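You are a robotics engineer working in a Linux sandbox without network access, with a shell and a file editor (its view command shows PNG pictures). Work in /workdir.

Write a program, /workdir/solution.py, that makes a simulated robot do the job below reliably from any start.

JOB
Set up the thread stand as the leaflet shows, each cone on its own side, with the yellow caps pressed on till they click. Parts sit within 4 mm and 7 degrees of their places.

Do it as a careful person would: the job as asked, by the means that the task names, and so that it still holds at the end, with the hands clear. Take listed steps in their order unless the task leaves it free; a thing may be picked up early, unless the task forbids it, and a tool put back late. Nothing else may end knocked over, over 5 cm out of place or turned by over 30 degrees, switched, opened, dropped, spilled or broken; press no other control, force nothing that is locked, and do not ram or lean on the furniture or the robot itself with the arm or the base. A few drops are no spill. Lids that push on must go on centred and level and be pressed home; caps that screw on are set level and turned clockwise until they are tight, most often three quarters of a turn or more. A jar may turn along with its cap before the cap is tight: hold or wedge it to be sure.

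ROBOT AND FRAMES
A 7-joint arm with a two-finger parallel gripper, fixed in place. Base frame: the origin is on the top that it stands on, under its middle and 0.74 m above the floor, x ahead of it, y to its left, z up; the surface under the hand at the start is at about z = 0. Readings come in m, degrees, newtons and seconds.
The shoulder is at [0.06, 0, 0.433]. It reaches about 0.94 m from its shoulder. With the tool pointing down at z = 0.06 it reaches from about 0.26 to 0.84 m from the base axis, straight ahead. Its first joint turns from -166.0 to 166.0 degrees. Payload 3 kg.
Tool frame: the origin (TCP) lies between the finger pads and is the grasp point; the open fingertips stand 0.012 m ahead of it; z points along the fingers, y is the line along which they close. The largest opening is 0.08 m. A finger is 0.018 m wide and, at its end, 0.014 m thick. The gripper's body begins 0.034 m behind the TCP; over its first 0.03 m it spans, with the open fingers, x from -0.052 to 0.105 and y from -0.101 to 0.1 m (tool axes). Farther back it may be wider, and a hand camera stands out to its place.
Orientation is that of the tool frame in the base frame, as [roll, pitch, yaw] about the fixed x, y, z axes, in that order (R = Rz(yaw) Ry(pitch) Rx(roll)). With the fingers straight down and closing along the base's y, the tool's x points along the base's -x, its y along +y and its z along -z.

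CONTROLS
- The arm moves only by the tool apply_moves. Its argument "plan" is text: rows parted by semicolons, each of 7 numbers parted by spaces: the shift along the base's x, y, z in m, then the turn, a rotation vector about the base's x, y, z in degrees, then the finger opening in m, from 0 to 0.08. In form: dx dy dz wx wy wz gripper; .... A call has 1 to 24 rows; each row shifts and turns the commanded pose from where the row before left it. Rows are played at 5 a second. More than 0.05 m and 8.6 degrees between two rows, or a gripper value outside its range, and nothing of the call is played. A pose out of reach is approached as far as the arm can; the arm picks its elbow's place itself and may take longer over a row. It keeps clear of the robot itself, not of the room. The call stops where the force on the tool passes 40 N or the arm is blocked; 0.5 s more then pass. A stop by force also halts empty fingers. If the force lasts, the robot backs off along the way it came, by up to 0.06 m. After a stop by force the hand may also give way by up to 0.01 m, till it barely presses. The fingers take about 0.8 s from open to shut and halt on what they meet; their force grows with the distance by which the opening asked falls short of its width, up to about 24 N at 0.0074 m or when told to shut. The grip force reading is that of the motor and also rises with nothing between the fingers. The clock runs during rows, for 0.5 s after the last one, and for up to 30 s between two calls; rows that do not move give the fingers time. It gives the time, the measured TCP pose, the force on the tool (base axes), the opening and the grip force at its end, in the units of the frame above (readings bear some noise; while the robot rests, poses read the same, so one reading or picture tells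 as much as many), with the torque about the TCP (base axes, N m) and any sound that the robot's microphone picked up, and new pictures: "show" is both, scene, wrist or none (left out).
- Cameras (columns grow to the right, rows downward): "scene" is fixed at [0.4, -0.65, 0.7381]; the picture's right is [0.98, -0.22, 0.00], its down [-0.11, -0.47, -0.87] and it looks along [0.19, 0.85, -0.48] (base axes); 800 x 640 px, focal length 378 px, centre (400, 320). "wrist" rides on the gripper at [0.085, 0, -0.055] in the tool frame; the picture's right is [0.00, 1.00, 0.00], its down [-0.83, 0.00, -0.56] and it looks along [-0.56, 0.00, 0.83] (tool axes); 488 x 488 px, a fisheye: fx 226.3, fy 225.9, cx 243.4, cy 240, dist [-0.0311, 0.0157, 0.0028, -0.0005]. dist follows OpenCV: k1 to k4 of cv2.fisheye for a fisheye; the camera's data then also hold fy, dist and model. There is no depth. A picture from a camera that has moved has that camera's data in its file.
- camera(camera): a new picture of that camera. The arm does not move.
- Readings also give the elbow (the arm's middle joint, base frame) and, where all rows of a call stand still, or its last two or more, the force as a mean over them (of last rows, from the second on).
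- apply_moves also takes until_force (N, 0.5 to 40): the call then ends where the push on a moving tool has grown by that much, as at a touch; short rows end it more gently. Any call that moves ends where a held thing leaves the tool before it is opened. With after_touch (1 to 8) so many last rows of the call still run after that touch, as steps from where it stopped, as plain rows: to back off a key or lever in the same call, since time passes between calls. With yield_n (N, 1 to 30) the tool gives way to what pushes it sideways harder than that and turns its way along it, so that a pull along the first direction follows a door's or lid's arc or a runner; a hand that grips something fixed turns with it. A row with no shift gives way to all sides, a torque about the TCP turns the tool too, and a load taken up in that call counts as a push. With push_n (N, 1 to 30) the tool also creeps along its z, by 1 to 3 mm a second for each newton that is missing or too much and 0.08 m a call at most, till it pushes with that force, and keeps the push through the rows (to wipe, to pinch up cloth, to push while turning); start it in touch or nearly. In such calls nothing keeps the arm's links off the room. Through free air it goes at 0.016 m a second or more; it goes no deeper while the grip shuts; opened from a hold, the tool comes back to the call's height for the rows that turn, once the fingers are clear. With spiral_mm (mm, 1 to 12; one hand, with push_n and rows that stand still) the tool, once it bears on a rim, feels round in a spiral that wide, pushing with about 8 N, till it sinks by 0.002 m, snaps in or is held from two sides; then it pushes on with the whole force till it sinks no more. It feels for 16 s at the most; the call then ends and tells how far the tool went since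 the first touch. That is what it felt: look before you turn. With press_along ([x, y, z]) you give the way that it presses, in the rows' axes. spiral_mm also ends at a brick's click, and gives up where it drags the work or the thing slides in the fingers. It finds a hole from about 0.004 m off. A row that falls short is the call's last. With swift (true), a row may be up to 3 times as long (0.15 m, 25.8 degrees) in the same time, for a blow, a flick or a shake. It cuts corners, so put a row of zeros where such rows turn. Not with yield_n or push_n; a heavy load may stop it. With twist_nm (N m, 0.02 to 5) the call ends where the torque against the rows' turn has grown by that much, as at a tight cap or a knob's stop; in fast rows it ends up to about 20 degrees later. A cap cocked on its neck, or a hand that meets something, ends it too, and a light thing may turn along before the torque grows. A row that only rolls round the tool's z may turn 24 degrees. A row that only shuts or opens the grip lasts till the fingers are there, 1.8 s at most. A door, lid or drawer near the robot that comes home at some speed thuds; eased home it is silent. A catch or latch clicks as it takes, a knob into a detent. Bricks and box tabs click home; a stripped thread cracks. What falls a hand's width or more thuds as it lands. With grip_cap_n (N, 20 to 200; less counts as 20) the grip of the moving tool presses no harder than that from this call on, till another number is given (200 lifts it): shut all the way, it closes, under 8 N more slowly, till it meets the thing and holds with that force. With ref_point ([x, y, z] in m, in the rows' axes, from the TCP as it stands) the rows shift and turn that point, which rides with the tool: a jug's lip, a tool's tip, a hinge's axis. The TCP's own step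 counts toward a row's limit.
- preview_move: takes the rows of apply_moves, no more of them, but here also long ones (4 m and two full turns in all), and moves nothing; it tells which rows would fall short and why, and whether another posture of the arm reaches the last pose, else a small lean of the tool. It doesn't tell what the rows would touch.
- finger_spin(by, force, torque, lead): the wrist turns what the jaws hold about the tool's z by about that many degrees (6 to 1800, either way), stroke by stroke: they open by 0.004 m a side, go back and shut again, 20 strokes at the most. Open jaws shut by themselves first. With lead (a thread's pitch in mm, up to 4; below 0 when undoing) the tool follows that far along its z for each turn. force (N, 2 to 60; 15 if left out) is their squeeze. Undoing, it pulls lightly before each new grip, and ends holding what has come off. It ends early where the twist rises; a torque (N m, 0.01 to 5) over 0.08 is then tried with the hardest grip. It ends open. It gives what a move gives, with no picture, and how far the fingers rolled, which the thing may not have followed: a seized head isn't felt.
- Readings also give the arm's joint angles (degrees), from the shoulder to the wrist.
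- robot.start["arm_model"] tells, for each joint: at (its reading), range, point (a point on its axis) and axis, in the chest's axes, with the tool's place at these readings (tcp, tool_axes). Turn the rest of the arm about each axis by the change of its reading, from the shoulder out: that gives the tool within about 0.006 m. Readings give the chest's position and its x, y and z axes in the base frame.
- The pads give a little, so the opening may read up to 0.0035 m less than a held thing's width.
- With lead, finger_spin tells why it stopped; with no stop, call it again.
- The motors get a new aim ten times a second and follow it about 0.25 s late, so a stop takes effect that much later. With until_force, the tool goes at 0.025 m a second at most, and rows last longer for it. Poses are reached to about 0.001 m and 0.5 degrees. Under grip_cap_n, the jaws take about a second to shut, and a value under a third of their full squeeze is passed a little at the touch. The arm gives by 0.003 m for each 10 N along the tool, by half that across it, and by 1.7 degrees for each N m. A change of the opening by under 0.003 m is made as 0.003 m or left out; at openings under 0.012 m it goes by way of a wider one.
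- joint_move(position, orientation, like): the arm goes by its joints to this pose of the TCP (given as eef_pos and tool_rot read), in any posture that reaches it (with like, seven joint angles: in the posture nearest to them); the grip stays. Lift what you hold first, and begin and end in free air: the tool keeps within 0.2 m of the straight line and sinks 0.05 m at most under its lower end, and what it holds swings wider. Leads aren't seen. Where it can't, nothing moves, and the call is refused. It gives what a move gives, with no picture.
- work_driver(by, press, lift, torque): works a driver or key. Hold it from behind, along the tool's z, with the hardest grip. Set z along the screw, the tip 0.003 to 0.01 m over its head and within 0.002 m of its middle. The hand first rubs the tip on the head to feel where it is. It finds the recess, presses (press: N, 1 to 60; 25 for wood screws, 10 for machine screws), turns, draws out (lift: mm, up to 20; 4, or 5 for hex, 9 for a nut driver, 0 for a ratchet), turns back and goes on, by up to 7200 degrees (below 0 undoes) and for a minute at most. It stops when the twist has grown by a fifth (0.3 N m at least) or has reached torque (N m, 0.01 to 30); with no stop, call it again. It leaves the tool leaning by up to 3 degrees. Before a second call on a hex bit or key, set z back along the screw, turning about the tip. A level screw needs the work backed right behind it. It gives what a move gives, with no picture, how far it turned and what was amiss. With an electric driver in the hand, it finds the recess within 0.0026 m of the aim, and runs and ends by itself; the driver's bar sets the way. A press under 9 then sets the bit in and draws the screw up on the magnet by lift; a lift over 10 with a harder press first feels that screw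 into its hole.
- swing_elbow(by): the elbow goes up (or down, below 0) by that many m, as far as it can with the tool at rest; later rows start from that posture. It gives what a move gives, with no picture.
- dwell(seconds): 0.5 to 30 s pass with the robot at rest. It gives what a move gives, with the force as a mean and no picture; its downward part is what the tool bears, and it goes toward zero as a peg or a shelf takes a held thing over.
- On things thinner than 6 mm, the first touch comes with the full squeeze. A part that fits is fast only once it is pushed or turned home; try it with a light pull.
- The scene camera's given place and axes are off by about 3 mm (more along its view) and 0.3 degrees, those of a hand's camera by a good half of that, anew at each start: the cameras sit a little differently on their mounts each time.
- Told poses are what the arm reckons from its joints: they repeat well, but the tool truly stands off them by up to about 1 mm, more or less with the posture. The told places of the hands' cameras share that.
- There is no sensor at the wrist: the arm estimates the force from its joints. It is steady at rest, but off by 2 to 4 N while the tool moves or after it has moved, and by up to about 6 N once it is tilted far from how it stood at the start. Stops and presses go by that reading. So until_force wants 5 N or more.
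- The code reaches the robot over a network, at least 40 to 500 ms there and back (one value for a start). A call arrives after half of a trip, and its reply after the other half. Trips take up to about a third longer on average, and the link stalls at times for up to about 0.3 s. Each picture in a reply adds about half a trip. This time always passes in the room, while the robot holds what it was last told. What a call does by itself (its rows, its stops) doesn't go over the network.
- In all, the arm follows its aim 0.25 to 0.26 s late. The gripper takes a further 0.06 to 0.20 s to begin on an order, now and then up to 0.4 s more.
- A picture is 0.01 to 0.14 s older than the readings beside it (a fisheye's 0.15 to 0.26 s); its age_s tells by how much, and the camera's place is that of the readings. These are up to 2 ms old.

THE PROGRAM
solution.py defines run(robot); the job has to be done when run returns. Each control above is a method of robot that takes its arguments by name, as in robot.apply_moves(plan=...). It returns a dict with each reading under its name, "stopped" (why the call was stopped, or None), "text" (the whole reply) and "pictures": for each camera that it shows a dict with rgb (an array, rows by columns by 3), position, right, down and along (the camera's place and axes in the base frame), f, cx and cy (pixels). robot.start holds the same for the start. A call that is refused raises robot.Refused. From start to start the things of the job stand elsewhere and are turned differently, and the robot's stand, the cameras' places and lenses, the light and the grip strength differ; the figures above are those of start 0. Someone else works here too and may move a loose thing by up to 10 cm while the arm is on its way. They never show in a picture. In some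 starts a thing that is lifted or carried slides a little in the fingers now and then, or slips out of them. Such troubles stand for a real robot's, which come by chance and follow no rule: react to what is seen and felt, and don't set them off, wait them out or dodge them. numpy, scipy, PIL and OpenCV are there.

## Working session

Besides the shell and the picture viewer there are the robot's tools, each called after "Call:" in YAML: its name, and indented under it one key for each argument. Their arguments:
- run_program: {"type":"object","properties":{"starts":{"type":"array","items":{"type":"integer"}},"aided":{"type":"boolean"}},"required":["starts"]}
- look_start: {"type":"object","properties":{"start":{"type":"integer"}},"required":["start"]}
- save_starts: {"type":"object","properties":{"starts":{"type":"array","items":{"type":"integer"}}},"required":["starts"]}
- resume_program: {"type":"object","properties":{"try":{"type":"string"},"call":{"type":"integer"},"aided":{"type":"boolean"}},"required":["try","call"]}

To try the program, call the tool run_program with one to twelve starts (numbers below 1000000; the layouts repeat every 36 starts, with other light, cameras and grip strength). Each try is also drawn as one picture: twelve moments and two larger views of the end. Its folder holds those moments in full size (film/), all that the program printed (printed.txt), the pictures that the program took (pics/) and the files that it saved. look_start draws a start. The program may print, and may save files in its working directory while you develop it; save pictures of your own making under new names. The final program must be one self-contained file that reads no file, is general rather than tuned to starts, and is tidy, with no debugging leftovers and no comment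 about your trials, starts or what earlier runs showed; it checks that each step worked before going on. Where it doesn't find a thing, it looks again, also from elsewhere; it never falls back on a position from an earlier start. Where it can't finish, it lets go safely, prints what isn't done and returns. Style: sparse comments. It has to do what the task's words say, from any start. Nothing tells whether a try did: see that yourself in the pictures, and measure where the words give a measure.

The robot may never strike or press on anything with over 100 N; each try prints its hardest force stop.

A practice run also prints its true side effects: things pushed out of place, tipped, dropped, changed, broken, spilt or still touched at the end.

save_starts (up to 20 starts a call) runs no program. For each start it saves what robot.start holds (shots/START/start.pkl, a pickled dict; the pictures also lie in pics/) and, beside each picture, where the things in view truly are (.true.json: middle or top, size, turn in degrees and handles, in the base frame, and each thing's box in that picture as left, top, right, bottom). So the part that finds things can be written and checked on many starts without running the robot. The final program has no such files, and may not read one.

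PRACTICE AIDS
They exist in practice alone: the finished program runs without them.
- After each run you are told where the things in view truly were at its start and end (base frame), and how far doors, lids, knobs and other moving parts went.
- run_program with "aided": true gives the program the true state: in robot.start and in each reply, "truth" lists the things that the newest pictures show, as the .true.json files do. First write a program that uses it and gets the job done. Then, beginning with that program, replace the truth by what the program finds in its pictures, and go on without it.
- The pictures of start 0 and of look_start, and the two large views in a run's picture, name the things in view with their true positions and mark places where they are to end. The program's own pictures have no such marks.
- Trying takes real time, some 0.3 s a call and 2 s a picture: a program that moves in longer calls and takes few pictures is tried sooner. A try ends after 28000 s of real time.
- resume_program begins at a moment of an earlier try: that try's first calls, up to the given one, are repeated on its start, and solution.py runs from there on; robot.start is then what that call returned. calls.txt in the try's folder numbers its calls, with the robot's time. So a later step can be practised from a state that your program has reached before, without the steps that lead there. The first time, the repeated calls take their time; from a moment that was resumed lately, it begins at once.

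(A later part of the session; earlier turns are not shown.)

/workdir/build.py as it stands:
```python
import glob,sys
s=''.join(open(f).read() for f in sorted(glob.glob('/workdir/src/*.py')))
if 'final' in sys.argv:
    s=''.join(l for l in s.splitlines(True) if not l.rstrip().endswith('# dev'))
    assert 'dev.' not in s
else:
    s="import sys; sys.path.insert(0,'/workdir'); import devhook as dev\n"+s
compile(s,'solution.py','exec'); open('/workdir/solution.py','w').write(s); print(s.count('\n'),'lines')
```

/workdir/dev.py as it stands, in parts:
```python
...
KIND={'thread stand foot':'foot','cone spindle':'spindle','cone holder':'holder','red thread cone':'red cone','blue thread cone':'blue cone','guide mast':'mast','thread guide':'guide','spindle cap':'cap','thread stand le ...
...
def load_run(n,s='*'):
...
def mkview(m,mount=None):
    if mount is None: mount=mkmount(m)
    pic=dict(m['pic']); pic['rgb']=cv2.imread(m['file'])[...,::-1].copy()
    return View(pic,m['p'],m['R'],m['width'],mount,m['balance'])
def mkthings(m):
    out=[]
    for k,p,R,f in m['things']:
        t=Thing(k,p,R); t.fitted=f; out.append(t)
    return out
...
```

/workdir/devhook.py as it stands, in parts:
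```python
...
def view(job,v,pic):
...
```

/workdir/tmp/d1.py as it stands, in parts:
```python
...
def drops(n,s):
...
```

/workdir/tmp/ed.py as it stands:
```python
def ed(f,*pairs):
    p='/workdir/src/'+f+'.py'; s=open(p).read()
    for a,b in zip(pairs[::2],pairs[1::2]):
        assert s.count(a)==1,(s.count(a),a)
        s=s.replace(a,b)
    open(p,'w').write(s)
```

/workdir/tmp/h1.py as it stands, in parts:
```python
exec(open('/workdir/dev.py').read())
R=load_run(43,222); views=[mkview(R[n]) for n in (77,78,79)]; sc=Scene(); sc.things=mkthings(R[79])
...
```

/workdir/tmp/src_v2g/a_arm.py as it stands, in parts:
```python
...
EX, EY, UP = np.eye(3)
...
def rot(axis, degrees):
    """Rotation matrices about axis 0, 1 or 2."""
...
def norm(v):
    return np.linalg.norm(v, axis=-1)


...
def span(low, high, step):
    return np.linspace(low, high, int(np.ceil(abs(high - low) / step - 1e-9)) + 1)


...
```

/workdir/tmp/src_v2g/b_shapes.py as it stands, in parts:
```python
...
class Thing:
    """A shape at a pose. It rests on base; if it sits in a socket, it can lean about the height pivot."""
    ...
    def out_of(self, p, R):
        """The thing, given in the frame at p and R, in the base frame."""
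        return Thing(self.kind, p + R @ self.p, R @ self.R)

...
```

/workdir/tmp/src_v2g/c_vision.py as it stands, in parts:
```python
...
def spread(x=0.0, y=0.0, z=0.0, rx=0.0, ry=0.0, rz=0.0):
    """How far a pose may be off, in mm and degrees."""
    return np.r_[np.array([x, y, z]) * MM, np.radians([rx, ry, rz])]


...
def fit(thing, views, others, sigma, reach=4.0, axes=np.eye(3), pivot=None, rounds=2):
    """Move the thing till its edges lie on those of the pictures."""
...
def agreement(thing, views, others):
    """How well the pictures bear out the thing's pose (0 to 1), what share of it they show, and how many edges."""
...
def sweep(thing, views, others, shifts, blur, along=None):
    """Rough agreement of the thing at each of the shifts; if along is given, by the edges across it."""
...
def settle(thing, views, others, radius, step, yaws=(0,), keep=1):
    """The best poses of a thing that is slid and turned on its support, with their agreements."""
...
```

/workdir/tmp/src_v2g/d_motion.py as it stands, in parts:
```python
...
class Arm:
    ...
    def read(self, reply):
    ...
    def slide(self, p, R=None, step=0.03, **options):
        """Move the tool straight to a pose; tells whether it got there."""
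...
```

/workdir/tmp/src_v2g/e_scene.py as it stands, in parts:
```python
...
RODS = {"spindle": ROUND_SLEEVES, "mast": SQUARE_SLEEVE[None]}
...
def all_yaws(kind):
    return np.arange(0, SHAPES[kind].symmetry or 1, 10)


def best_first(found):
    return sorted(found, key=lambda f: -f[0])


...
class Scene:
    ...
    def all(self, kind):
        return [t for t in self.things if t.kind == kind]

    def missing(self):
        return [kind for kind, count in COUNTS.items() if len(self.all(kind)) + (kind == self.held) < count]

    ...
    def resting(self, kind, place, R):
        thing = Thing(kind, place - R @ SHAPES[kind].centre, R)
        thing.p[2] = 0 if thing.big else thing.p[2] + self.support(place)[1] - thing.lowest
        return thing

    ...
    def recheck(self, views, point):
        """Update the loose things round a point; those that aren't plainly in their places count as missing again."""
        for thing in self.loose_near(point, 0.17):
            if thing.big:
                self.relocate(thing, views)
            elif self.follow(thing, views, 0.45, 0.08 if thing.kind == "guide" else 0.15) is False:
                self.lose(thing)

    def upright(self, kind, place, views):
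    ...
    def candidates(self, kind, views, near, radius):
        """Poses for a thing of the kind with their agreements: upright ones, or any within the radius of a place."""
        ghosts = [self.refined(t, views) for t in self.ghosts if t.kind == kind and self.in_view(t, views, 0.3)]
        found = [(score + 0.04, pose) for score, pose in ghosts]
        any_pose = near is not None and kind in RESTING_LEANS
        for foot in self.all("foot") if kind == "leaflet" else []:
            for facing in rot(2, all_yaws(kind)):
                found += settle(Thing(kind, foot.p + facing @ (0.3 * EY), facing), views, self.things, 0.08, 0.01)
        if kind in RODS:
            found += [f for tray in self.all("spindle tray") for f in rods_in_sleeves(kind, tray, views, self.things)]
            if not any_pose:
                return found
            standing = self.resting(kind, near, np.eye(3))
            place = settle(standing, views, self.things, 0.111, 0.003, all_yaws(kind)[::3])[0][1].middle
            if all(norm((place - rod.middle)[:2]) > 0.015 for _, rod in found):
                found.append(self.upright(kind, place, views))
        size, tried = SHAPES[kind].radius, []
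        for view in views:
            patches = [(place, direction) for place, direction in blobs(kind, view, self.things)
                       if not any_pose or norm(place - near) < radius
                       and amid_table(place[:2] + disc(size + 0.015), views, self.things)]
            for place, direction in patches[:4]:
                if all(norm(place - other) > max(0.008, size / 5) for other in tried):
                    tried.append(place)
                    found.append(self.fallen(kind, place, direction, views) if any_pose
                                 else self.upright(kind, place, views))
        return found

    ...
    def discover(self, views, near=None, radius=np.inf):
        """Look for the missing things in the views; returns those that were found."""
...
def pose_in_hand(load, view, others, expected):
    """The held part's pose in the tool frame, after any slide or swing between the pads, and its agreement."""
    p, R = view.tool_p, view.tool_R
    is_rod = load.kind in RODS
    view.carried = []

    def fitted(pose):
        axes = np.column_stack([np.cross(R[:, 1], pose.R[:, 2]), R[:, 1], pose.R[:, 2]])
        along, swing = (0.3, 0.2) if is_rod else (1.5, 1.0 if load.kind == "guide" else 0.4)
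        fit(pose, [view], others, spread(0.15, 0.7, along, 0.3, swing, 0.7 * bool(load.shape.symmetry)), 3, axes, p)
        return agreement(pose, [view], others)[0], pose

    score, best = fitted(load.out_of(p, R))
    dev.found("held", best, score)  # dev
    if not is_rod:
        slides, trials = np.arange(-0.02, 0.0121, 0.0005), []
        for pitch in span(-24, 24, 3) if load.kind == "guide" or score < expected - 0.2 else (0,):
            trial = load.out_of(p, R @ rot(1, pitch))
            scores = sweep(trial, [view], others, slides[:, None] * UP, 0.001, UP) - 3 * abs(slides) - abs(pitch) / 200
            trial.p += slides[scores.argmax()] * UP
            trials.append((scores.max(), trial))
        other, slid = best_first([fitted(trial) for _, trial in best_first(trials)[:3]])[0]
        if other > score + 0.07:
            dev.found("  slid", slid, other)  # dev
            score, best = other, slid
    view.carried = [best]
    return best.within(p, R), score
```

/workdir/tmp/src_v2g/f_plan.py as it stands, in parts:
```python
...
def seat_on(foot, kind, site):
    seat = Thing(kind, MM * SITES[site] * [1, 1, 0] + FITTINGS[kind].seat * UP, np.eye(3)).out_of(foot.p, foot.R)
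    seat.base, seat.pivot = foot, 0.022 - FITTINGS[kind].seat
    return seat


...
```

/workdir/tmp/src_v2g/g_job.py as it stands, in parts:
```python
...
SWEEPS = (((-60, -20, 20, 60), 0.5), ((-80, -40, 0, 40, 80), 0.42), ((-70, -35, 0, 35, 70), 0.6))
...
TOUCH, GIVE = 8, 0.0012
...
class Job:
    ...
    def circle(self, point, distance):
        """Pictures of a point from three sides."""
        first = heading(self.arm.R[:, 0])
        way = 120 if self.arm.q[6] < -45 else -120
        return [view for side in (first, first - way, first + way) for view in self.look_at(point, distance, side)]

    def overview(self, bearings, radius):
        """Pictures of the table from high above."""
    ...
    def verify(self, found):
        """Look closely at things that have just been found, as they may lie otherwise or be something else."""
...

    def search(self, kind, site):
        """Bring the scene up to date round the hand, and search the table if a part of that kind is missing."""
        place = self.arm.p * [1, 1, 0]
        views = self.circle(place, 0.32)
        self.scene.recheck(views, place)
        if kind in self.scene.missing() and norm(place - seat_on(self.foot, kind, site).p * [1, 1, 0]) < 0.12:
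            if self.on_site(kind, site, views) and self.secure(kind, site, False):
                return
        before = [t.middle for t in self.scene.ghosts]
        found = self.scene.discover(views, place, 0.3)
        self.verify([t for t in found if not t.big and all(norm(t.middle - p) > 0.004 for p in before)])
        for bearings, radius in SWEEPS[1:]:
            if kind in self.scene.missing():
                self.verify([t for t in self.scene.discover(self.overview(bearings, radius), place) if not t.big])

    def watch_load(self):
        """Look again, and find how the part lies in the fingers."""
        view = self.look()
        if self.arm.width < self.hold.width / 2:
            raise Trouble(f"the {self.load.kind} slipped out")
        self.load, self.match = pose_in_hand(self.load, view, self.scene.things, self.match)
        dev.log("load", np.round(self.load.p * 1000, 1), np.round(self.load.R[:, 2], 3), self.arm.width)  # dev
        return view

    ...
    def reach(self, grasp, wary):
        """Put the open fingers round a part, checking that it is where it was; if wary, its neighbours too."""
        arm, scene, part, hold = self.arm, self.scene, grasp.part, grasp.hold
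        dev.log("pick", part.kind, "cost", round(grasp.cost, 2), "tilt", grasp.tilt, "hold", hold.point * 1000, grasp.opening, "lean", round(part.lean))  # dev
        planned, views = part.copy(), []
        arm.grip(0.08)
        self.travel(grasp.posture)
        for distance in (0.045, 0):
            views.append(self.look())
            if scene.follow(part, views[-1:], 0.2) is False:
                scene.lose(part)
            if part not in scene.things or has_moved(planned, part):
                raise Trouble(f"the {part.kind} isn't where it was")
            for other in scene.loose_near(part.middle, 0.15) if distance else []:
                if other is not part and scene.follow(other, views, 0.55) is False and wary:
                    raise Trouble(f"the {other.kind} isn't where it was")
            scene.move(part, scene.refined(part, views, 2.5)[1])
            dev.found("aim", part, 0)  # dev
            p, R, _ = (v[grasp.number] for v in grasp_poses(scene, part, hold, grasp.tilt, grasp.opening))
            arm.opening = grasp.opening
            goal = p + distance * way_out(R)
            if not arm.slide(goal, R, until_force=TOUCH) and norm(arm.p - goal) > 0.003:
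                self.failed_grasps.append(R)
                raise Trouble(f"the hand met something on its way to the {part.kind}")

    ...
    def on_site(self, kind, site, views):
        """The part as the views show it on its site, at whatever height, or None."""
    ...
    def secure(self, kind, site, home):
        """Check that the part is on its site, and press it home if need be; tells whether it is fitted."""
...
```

View /workdir/tmp/o.png

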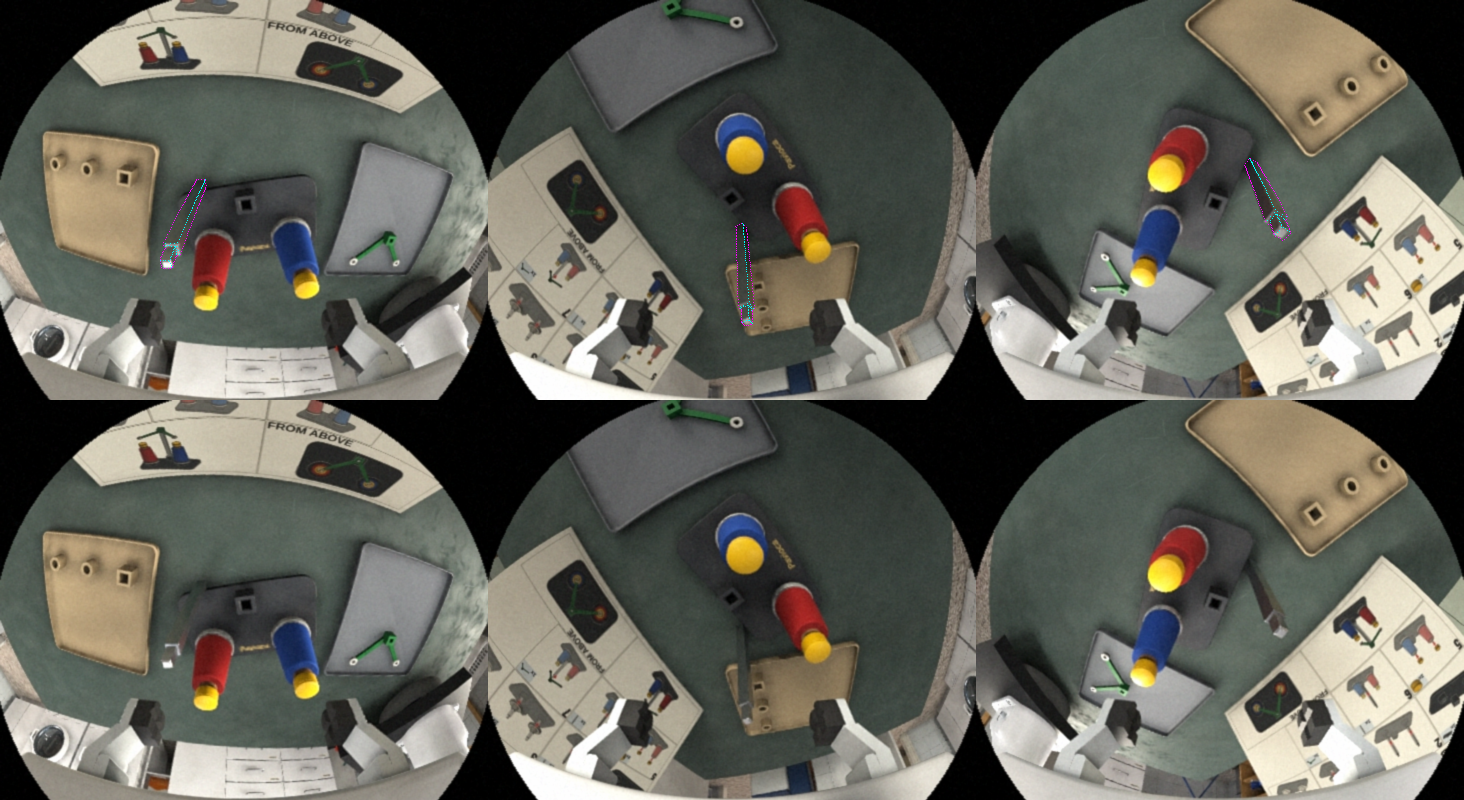

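```bash
cd /workdir; cat > tmp/e1.py <<'EOF'
exec(open('/workdir/tmp/ed.py').read())
ed('e_scene','''            standing = self.resting(kind, near, np.eye(3))
            place = settle(standing, views, self.things, 0.111, 0.003, all_yaws(kind)[::3])[0][1].middle
            if all(norm((place - rod.middle)[:2]) > 0.015 for _, rod in found):
                found.append(self.upright(kind, place, views))
''','''            sleeves = [rod.middle for _, rod in found]
            for floor in (0.002, 0.009):
                standing = Thing(kind, np.r_[near[:2], floor], np.eye(3))
                place = settle(standing, views, self.things, 0.111, 0.003, all_yaws(kind)[::3])[0][1].middle
                if all(norm((place - sleeve)[:2]) > 0.015 for sleeve in sleeves):
                    found.append(self.upright(kind, place, views))
''')
ed('g_job','''            if not arm.slide(goal, R, until_force=TOUCH) and''','''            if not arm.slide(goal, R, 0.03 if distance else 0.002, until_force=TOUCH) and''')
s=open('/workdir/src/g_job.py').read()
a=s.index('    def search(self'); b=s.index('    def watch_load')
ed('g_job',s[a:b],'''    def look_round(self, place, kind, site):
        """Bring the scene up to date round a place; a missing part of that kind may have dropped onto its site."""
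        views = self.circle(place, 0.32)
        self.scene.recheck(views, place)
        if kind in self.scene.missing() and norm(place - seat_on(self.foot, kind, site).p * [1, 1, 0]) < 0.12:
            if self.on_site(kind, site, views) and self.secure(kind, site, False):
                return
        before = [t.middle for t in self.scene.ghosts]
        found = self.scene.discover(views, place, 0.3)
        self.verify([t for t in found if not t.big and all(norm(t.middle - p) > 0.004 for p in before)])

    def search(self, kind, site):
        """Look round the hand and, while a part of that kind is missing, over the table and round nearby places."""
        place = self.arm.p * [1, 1, 0]
        self.look_round(place, kind, site)
        for bearings, radius in SWEEPS[1:]:
            if kind in self.scene.missing():
                self.verify([t for t in self.scene.discover(self.overview(bearings, radius), place) if not t.big])
        for offset in rot(2, np.arange(0, 360, 90)) @ (0.1 * EX):
            if kind in self.scene.missing():
                self.look_round(place + offset, kind, site)

''')
EOF
python3 tmp/e1.py; python3 build.py
cat > tmp/h2.py <<'EOF'
# swing of held rods: does a pitch search find the true tilt, and does it leave straight rods alone?
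exec(open('/workdir/dev.py').read())
import itertools
def trial(load,view,others):
    p,R=view.tool_p,view.tool_R; view.carried=[]
    def fitted(pose,swing=0.2):
        axes=np.column_stack([np.cross(R[:,1],pose.R[:,2]),R[:,1],pose.R[:,2]])
        fit(pose,[view],others,spread(0.15,0.7,0.3,0.3,swing,0.7*bool(load.shape.symmetry)),3,axes,p)
        return agreement(pose,[view],others)[0],pose
    s0,b0=fitted(load.out_of(p,R))
    pitches=span(-24,24,1.5); sc=[agreement(load.out_of(p,R@rot(1,a)),[view],others)[0] for a in pitches]
    found=[(*fitted(load.out_of(p,R@rot(1,pitches[i]))),pitches[i]) for i in np.argsort(sc)[-3:]]
    return s0,b0,best_first(found)[0],sc
rows=[]
for run,starts in eval(sys.argv[1]):
  for s in starts:
    for n,m in load_run(run,s).items():
        if not m['load'] or m['load'][0] not in RODS or m['width']<0.005: continue
        load=Thing(*m['load']); v=mkview(m); things=mkthings(m); w=load.out_of(v.tool_p,v.tool_R)
        c=[x for x in m['truth'] if KIND.get(x['name'])==load.kind]
        if not c: continue
        x=min(c,key=lambda x:norm(np.array(x['centre'])-w.middle))
        if norm(np.array(x['centre'])-w.middle)>0.04: continue
        s0,b0,(s1,b1,a),sc=trial(load,v,things)
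        e=lambda b:norm(b.middle-x['centre'])*1000
        tilt=np.degrees(np.arctan2(load.R[0,2],-load.R[2,2]))
        print(run,s,n,load.kind,'grip %4.0f lean %3.0f/%3s'%(tilt,w.lean,x['tilt']),'s0 %.2f err %4.1f | s1 %.2f err %4.1f pitch %5.1f gain %5.2f'%(s0,e(b0),s1,e(b1),a,s1-s0),flush=True)
EOF
(python3 tmp/h2.py "[(43,(220,221,222,239,240,248)),(40,(86,87,88))]" > tmp/a.txt &); python3 tmp/h2.py "[(42,range(200,206)),(40,(89,90,93))]" > tmp/b.txt; sleep 8; cat tmp/a.txt tmp/b.txt | wc -l; cat tmp/a.txt tmp/b.txt | awk '{g=$NF; split($0,q,"err "); if (g>0.03 || q[2]+0>3.5) print}'
```

```text
2065 lines
223
43 220 51 spindle grip  -75 lean   0/  1 s0 0.54 err  0.2 | s1 0.57 err  1.1 pitch  -1.5 gain  0.04
43 220 108 mast grip -105 lean  95/ 94 s0 0.18 err  4.1 | s1 0.23 err  3.2 pitch  -3.0 gain  0.04
43 220 121 mast grip  -60 lean   0/  7 s0 0.57 err  7.1 | s1 0.79 err  1.3 pitch  -7.5 gain  0.22
43 220 122 mast grip  -60 lean  60/ 53 s0 0.20 err  6.9 | s1 0.84 err  1.3 pitch  -7.5 gain  0.64
43 220 123 mast grip  -60 lean  60/ 53 s0 0.25 err  7.9 | s1 0.77 err  1.5 pitch  -7.5 gain  0.52
43 220 124 mast grip  -60 lean  60/ 53 s0 0.19 err  7.4 | s1 0.87 err  1.8 pitch  -7.5 gain  0.68
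43 220 125 mast grip  -60 lean  60/ 53 s0 0.19 err  7.4 | s1 0.87 err  1.7 pitch  -7.5 gain  0.68
43 220 126 mast grip  -60 lean   0/  9 s0 0.50 err  9.0 | s1 0.79 err  2.4 pitch  -9.0 gain  0.30
43 220 127 mast grip  -60 lean  59/ 51 s0 0.13 err 10.0 | s1 0.84 err  3.7 pitch -12.0 gain  0.70
43 220 128 mast grip  -60 lean  60/ 51 s0 0.14 err 10.1 | s1 0.76 err  2.5 pitch  -9.0 gain  0.62
43 220 129 mast grip  -60 lean  60/ 51 s0 0.16 err  9.5 | s1 0.84 err  2.7 pitch  -9.0 gain  0.68
43 220 130 mast grip  -60 lean  60/ 51 s0 0.15 err  9.5 | s1 0.85 err  2.7 pitch  -9.0 gain  0.70
43 221 24 spindle grip    0 lean   1/  0 s0 0.36 err  0.6 | s1 0.40 err  1.0 pitch  -1.5 gain  0.04
43 221 36 spindle grip   -0 lean   0/  0 s0 0.41 err  1.0 | s1 0.50 err  4.9 pitch  -6.0 gain  0.08
43 221 37 spindle grip   -0 lean   0/  0 s0 0.52 err  0.7 | s1 0.56 err  2.5 pitch  -3.0 gain  0.04
43 222 29 spindle grip  -14 lean   0/  1 s0 0.20 err  2.1 | s1 0.28 err  5.5 pitch   6.0 gain  0.08
43 239 15 spindle grip   60 lean   1/  1 s0 0.53 err  0.5 | s1 0.60 err  1.3 pitch  -1.5 gain  0.07
43 239 27 spindle grip  -90 lean  90/ 90 s0 0.19 err  6.7 | s1 0.25 err  6.8 pitch   6.0 gain  0.06
43 239 41 spindle grip  -75 lean   0/  0 s0 0.45 err  0.9 | s1 0.54 err  2.2 pitch  -3.0 gain  0.09
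43 239 51 spindle grip   45 lean   0/  0 s0 0.50 err  1.0 | s1 0.54 err  1.7 pitch   1.5 gain  0.04
43 240 27 spindle grip   90 lean 105/105 s0 0.38 err  3.9 | s1 0.40 err  2.9 pitch   1.5 gain  0.02
43 240 28 spindle grip   90 lean   0/  1 s0 0.37 err  4.0 | s1 0.39 err  2.9 pitch   3.0 gain  0.02
43 240 34 spindle grip   -1 lean   1/  0 s0 0.53 err  1.2 | s1 0.57 err  3.5 pitch  -4.5 gain  0.04
43 240 103 mast grip  -45 lean  90/ 78 s0 0.32 err 12.6 | s1 0.58 err  2.2 pitch -13.5 gain  0.26
43 240 104 mast grip  -45 lean   0/ 13 s0 0.37 err 12.4 | s1 0.76 err  2.3 pitch -13.5 gain  0.40
43 240 105 mast grip  -45 lean  45/ 32 s0 0.43 err 11.8 | s1 0.64 err 10.0 pitch -21.0 gain  0.21
43 240 106 mast grip  -45 lean  45/ 32 s0 0.39 err 13.4 | s1 0.76 err  8.5 pitch -21.0 gain  0.38
43 240 107 mast grip  -45 lean  45/ 33 s0 0.29 err 12.6 | s1 0.77 err  1.7 pitch -13.5 gain  0.47
43 240 108 mast grip  -45 lean  45/ 33 s0 0.27 err 12.7 | s1 0.59 err  9.0 pitch -21.0 gain  0.32
43 240 109 mast grip  -45 lean   0/ 13 s0 0.35 err 12.5 | s1 0.75 err  2.1 pitch -13.5 gain  0.39
43 240 110 mast grip  -45 lean  45/ 32 s0 0.36 err 11.8 | s1 0.83 err  2.3 pitch -13.5 gain  0.47
43 240 111 mast grip  -45 lean  45/ 32 s0 0.38 err 13.9 | s1 0.88 err  1.5 pitch -13.5 gain  0.50
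43 240 112 mast grip  -45 lean  45/ 32 s0 0.30 err 12.2 | s1 0.77 err  2.2 pitch -13.5 gain  0.47
43 240 113 mast grip  -45 lean  45/ 32 s0 0.29 err 12.1 | s1 0.78 err  2.2 pitch -13.5 gain  0.49
43 240 126 mast grip  -60 lean   0/  1 s0 0.62 err  0.9 | s1 0.67 err  1.2 pitch  -1.5 gain  0.05
43 248 26 spindle grip   -0 lean   0/  0 s0 0.56 err  0.3 | s1 0.62 err  2.1 pitch  -3.0 gain  0.06
43 248 45 spindle grip  -75 lean  99/100 s0 0.12 err  3.0 | s1 0.24 err 12.9 pitch -24.0 gain  0.11
43 248 47 spindle grip  -75 lean   0/  3 s0 0.36 err  3.6 | s1 0.52 err  2.1 pitch  -3.0 gain  0.16
40 86 16 spindle grip   -0 lean   0/  0 s0 0.51 err  0.5 | s1 0.55 err  2.6 pitch  -4.5 gain  0.04
40 86 17 spindle grip    0 lean   0/  0 s0 0.46 err  0.8 | s1 0.50 err  2.5 pitch   3.0 gain  0.04
40 87 15 spindle grip   60 lean   1/  0 s0 0.55 err  0.5 | s1 0.63 err  1.1 pitch  -1.5 gain  0.08
40 87 16 spindle grip   60 lean   0/  0 s0 0.53 err  0.3 | s1 0.58 err  1.1 pitch   1.5 gain  0.05
40 87 17 spindle grip   60 lean   0/  0 s0 0.60 err  1.3 | s1 0.70 err  1.8 pitch   1.5 gain  0.09
40 87 22 spindle grip   45 lean   0/  0 s0 0.45 err  1.5 | s1 0.49 err  2.0 pitch   1.5 gain  0.04
40 87 23 spindle grip   45 lean   0/  0 s0 0.46 err  0.3 | s1 0.56 err  0.9 pitch  -1.5 gain  0.10
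40 88 23 spindle grip  -30 lean   0/  1 s0 0.52 err  0.9 | s1 0.61 err  0.5 pitch  -1.5 gain  0.09
40 88 24 spindle grip  -30 lean   0/  1 s0 0.47 err  1.4 | s1 0.59 err  1.0 pitch  -1.5 gain  0.12
40 88 72 mast grip    1 lean   0/  1 s0 0.34 err  1.1 | s1 0.38 err  2.1 pitch  -3.0 gain  0.04
42 201 40 spindle grip  -45 lean   0/  0 s0 0.43 err  2.0 | s1 0.50 err  2.0 pitch  -1.5 gain  0.08
42 202 32 spindle grip  105 lean  90/ 90 s0 0.27 err  0.8 | s1 0.42 err  2.7 pitch -10.5 gain  0.15
42 202 51 spindle grip  -75 lean   0/  7 s0 0.29 err  4.2 | s1 0.48 err  1.3 pitch  -6.0 gain  0.18
42 202 52 spindle grip  -75 lean   0/  7 s0 0.25 err  3.7 | s1 0.52 err  2.1 pitch  -7.5 gain  0.27
42 202 53 spindle grip  -75 lean  75/ 68 s0 0.09 err  4.3 | s1 0.39 err 11.8 pitch -22.5 gain  0.30
42 202 54 spindle grip  -75 lean  75/ 66 s0 0.08 err  6.5 | s1 0.49 err  9.1 pitch -22.5 gain  0.41
42 202 55 spindle grip  -75 lean  75/ 66 s0 0.08 err  6.5 | s1 0.45 err 10.5 pitch -24.0 gain  0.38
42 202 56 spindle grip  -75 lean  75/ 66 s0 0.08 err  6.4 | s1 0.45 err  9.6 pitch -22.5 gain  0.37
42 202 57 spindle grip  -75 lean   0/  9 s0 0.25 err  4.9 | s1 0.48 err  1.8 pitch  -9.0 gain  0.23
42 202 58 spindle grip  -75 lean   0/  9 s0 0.26 err  5.4 | s1 0.52 err  1.5 pitch  -9.0 gain  0.26
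42 202 59 spindle grip  -75 lean  75/ 67 s0 0.17 err  5.0 | s1 0.36 err 12.8 pitch -24.0 gain  0.19
42 202 60 spindle grip  -75 lean  75/ 67 s0 0.08 err  5.5 | s1 0.48 err  9.8 pitch -21.0 gain  0.40
42 202 61 spindle grip  -75 lean  75/ 67 s0 0.07 err  5.1 | s1 0.48 err 12.0 pitch -24.0 gain  0.41
42 202 62 spindle grip  -75 lean  75/ 67 s0 0.07 err  5.1 | s1 0.48 err 12.0 pitch -24.0 gain  0.41
42 202 135 mast grip   -0 lean   0/  0 s0 0.77 err  1.9 | s1 0.82 err  0.7 pitch  -1.5 gain  0.05
42 202 136 mast grip   -0 lean   0/  0 s0 0.76 err  2.2 | s1 0.83 err  1.0 pitch  -1.5 gain  0.07
42 203 26 spindle grip   45 lean   0/  0 s0 0.43 err  0.6 | s1 0.48 err  0.6 pitch  -1.5 gain  0.05
42 203 35 spindle grip   90 lean  90/ 90 s0 0.28 err  1.4 | s1 0.35 err  5.8 pitch -22.5 gain  0.08
42 203 115 mast grip   75 lean   0/  1 s0 0.31 err  3.1 | s1 0.35 err  3.2 pitch  -1.5 gain  0.04
42 204 35 spindle grip   90 lean   0/  0 s0 0.29 err  4.6 | s1 0.31 err  4.4 pitch   1.5 gain  0.01
42 204 95 mast grip    0 lean   0/  0 s0 0.58 err  0.6 | s1 0.62 err  1.5 pitch  -1.5 gain  0.04
42 205 15 spindle grip   46 lean   1/  1 s0 0.48 err  0.7 | s1 0.52 err  0.9 pitch   1.5 gain  0.04
42 205 34 spindle grip   45 lean   0/  0 s0 0.45 err  1.2 | s1 0.51 err  1.2 pitch   1.5 gain  0.07
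42 205 103 mast grip   60 lean  90/ 76 s0 0.03 err  6.9 | s1 0.32 err  2.5 pitch  13.5 gain  0.28
42 205 104 mast grip   60 lean   0/ 14 s0 0.05 err  5.9 | s1 0.35 err  3.1 pitch  12.0 gain  0.31
42 205 105 mast grip   60 lean  60/ 46 s0 0.10 err  6.4 | s1 0.41 err  4.5 pitch   6.0 gain  0.31
42 205 106 mast grip   60 lean  60/ 46 s0 0.07 err  7.1 | s1 0.35 err  4.7 pitch   7.5 gain  0.28
42 205 107 mast grip   60 lean  60/ 46 s0 0.08 err  6.8 | s1 0.39 err  4.4 pitch   7.5 gain  0.31
42 205 108 mast grip   60 lean  60/ 46 s0 0.09 err  6.9 | s1 0.36 err  4.9 pitch   6.0 gain  0.27
42 205 109 mast grip   60 lean   0/ 14 s0 0.07 err  5.9 | s1 0.35 err  4.2 pitch   7.5 gain  0.28
42 205 110 mast grip   60 lean  60/ 46 s0 0.12 err  6.6 | s1 0.42 err  4.3 pitch   7.5 gain  0.29
42 205 111 mast grip   60 lean  61/ 46 s0 0.09 err  7.6 | s1 0.27 err  4.0 pitch  12.0 gain  0.18
42 205 112 mast grip   60 lean  60/ 46 s0 0.13 err  6.4 | s1 0.44 err  4.5 pitch   6.0 gain  0.31
42 205 113 mast grip   60 lean  60/ 46 s0 0.13 err  6.4 | s1 0.45 err  4.5 pitch   6.0 gain  0.32
42 205 125 mast grip   60 lean  86/ 86 s0 0.08 err  4.0 | s1 0.35 err  3.6 pitch   3.0 gain  0.27
42 205 126 mast grip   60 lean   0/  1 s0 0.28 err  2.7 | s1 0.38 err  2.5 pitch   1.5 gain  0.09
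42 205 127 mast grip   60 lean   0/  1 s0 0.28 err  2.0 | s1 0.38 err  1.7 pitch   4.5 gain  0.10
40 89 17 spindle grip    0 lean   0/  1 s0 0.43 err  1.3 | s1 0.47 err  3.1 pitch   3.0 gain  0.04
40 89 22 spindle grip  -15 lean   1/  0 s0 0.38 err  1.0 | s1 0.51 err  7.0 pitch -12.0 gain  0.13
40 89 23 spindle grip  -15 lean   0/  1 s0 0.41 err  0.9 | s1 0.47 err  1.4 pitch  -1.5 gain  0.06
40 89 24 spindle grip  -15 lean   0/  1 s0 0.35 err  1.9 | s1 0.39 err  2.4 pitch  -1.5 gain  0.04
40 90 22 spindle grip  -30 lean   0/  0 s0 0.52 err  0.7 | s1 0.58 err  5.4 pitch  -9.0 gain  0.06
40 90 24 spindle grip  -29 lean   0/  0 s0 0.56 err  1.1 | s1 0.62 err  1.6 pitch  -1.5 gain  0.06
40 90 75 mast grip    0 lean   0/  0 s0 0.78 err  1.5 | s1 0.81 err  0.4 pitch  -1.5 gain  0.04
40 93 16 spindle grip   45 lean   0/  0 s0 0.39 err  0.8 | s1 0.48 err  1.1 pitch  -1.5 gain  0.08
40 93 84 mast grip  -30 lean   1/  0 s0 0.74 err 31.2 | s1 0.74 err 31.2 pitch   0.0 gain  0.00
40 93 85 mast grip  -30 lean   0/  1 s0 0.58 err 30.5 | s1 0.58 err 30.5 pitch   0.0 gain  0.00
40 93 86 mast grip  -30 lean   0/  0 s0 0.65 err  2.0 | s1 0.72 err  3.7 pitch  -3.0 gain  0.07
```

```bash
cd /workdir; cat > tmp/e1.py <<'EOF'
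exec(open('/workdir/tmp/ed.py').read())
s=open('/workdir/src/e_scene.py').read()
a=s.index('    if not is_rod:\n        slides'); b=s.index('    view.carried = [best]')
ed('e_scene',s[a:b],'''    slides, trials = np.arange(-0.02, 0.0121, 0.0005), []
    if is_rod:
        for pitch in np.outer((-1, 1), span(4.5, 18, 1.5)).ravel():
            trial = load.out_of(p, R @ rot(1, pitch))
            trials.append((agreement(trial, [view], others)[0] - abs(pitch) / 100, trial))
    else:
        for pitch in span(-24, 24, 3) if load.kind == "guide" or score < expected - 0.2 else (0,):
            trial = load.out_of(p, R @ rot(1, pitch))
            scores = sweep(trial, [view], others, slides[:, None] * UP, 0.001, UP) - 3 * abs(slides) - abs(pitch) / 200
            trial.p += slides[scores.argmax()] * UP
            trials.append((scores.max(), trial))
    other, slid = best_first([fitted(trial) for _, trial in best_first(trials)[:3]])[0]
    if other > score + (0.17 if is_rod else 0.07):
        dev.found("  slid", slid, other)  # dev
        score, best = other, slid
''')
EOF
python3 tmp/e1.py; python3 build.py
cat > tmp/h3.py <<'EOF'
exec(open('/workdir/dev.py').read())
N=0
for run,starts in eval(sys.argv[1]):
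  for s in starts:
    for n,m in load_run(run,s).items():
        if not m['load'] or m['load'][0] not in RODS or m['width']<0.005: continue
        load=Thing(*m['load']); v=mkview(m); things=mkthings(m); w=load.out_of(v.tool_p,v.tool_R); N+=1
        new,score=pose_in_hand(load,v,things,0); b=new.out_of(v.tool_p,v.tool_R); sw=np.degrees(norm(np.cross(new.R[:,2],load.R[:,2])))
        if sw<3: continue
        c=[x for x in m['truth'] if KIND.get(x['name'])==load.kind]; x=min(c,key=lambda x:norm(np.array(x['centre'])-w.middle)) if c else dict(centre=w.middle,tilt='?')
        print(run,s,n,load.kind,'lean %3.0f -> %3.0f true %3s'%(w.lean,b.lean,x['tilt']),'err %4.1f -> %4.1f'%(norm(w.middle-x['centre'])*1000,norm(b.middle-x['centre'])*1000),flush=True)
print(N,'views')
EOF
(python3 tmp/h3.py "[(43,(220,221,222,239,240,248)),(40,(86,87,88,89,90,91,93,94,95,96,97,98))]" > tmp/a.txt &); python3 tmp/h3.py "[(42,range(200,206)),(33,(62,63,64,65,66,67,68,69,71,72,73))]" > tmp/b.txt; sleep 12; cat tmp/a.txt tmp/b.txt
```

```text
2069 lines
43 220 121 mast lean   0 ->   7 true   7 err  7.3 ->  1.3
43 220 122 mast lean  60 ->  52 true  53 err  7.0 ->  1.3
43 220 123 mast lean  60 ->  53 true  53 err  7.9 ->  1.5
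43 220 124 mast lean  60 ->  52 true  53 err  7.5 ->  1.8
43 220 125 mast lean  60 ->  52 true  53 err  7.5 ->  1.7
43 220 126 mast lean   0 ->   9 true   9 err  9.2 ->  2.4
43 220 127 mast lean  59 ->  47 true  51 err 10.1 ->  3.7
43 220 128 mast lean  60 ->  51 true  51 err 10.1 ->  2.5
43 220 129 mast lean  60 ->  51 true  51 err  9.5 ->  2.7
43 220 130 mast lean  60 ->  51 true  51 err  9.5 ->  2.7
43 240 103 mast lean  90 ->  77 true  78 err 12.7 ->  2.2
43 240 104 mast lean   0 ->  13 true  13 err 12.5 ->  2.3
43 240 105 mast lean  45 ->  37 true  32 err 11.9 ->  3.9
43 240 106 mast lean  45 ->  34 true  32 err 13.4 ->  3.1
43 240 107 mast lean  45 ->  37 true  33 err 12.7 ->  4.9
43 240 108 mast lean  45 ->  37 true  33 err 12.9 ->  5.0
43 240 109 mast lean   0 ->  14 true  13 err 12.6 ->  2.1
43 240 110 mast lean  45 ->  31 true  32 err 11.9 ->  2.3
43 240 111 mast lean  45 ->  31 true  32 err 14.0 ->  1.5
43 240 112 mast lean  45 ->  33 true  32 err 12.3 ->  1.4
43 240 113 mast lean  45 ->  31 true  32 err 12.3 ->  2.2
192 views
42 202 51 spindle lean   0 ->   6 true   7 err  4.2 ->  1.3
42 202 52 spindle lean   0 ->   7 true   7 err  3.6 ->  2.1
42 202 54 spindle lean  75 ->  66 true  66 err  6.7 ->  1.9
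42 202 55 spindle lean  75 ->  65 true  66 err  6.5 ->  2.6
42 202 56 spindle lean  75 ->  65 true  66 err  6.5 ->  2.5
42 202 57 spindle lean   0 ->   9 true   9 err  4.8 ->  1.8
42 202 58 spindle lean   0 ->   9 true   9 err  5.5 ->  1.5
42 205 103 mast lean  90 ->  77 true  76 err  6.9 ->  2.5
42 205 104 mast lean   0 ->  12 true  14 err  5.9 ->  3.1
42 205 105 mast lean  60 ->  54 true  46 err  6.5 ->  4.5
42 205 106 mast lean  60 ->  53 true  46 err  7.2 ->  4.7
42 205 107 mast lean  60 ->  53 true  46 err  6.9 ->  4.4
42 205 108 mast lean  60 ->  54 true  46 err  6.9 ->  4.9
42 205 109 mast lean   0 ->   8 true  14 err  5.9 ->  4.2
42 205 110 mast lean  60 ->  53 true  46 err  6.6 ->  4.3
42 205 111 mast lean  61 ->  50 true  46 err  7.6 ->  4.4
42 205 112 mast lean  60 ->  54 true  46 err  6.4 ->  4.5
42 205 113 mast lean  60 ->  54 true  46 err  6.4 ->  4.5
182 views
```

```bash
cd /workdir; rm -rf tmp/src_v2h; cp -r src tmp/src_v2h; echo '{"spindle":1,"holder":1,"blue cone":1,"cap":1,"mast":1,"guide":1,"where":[0.3,0.95]}' > sabotage.json; python3 build.py
```

```text
2069 lines
```

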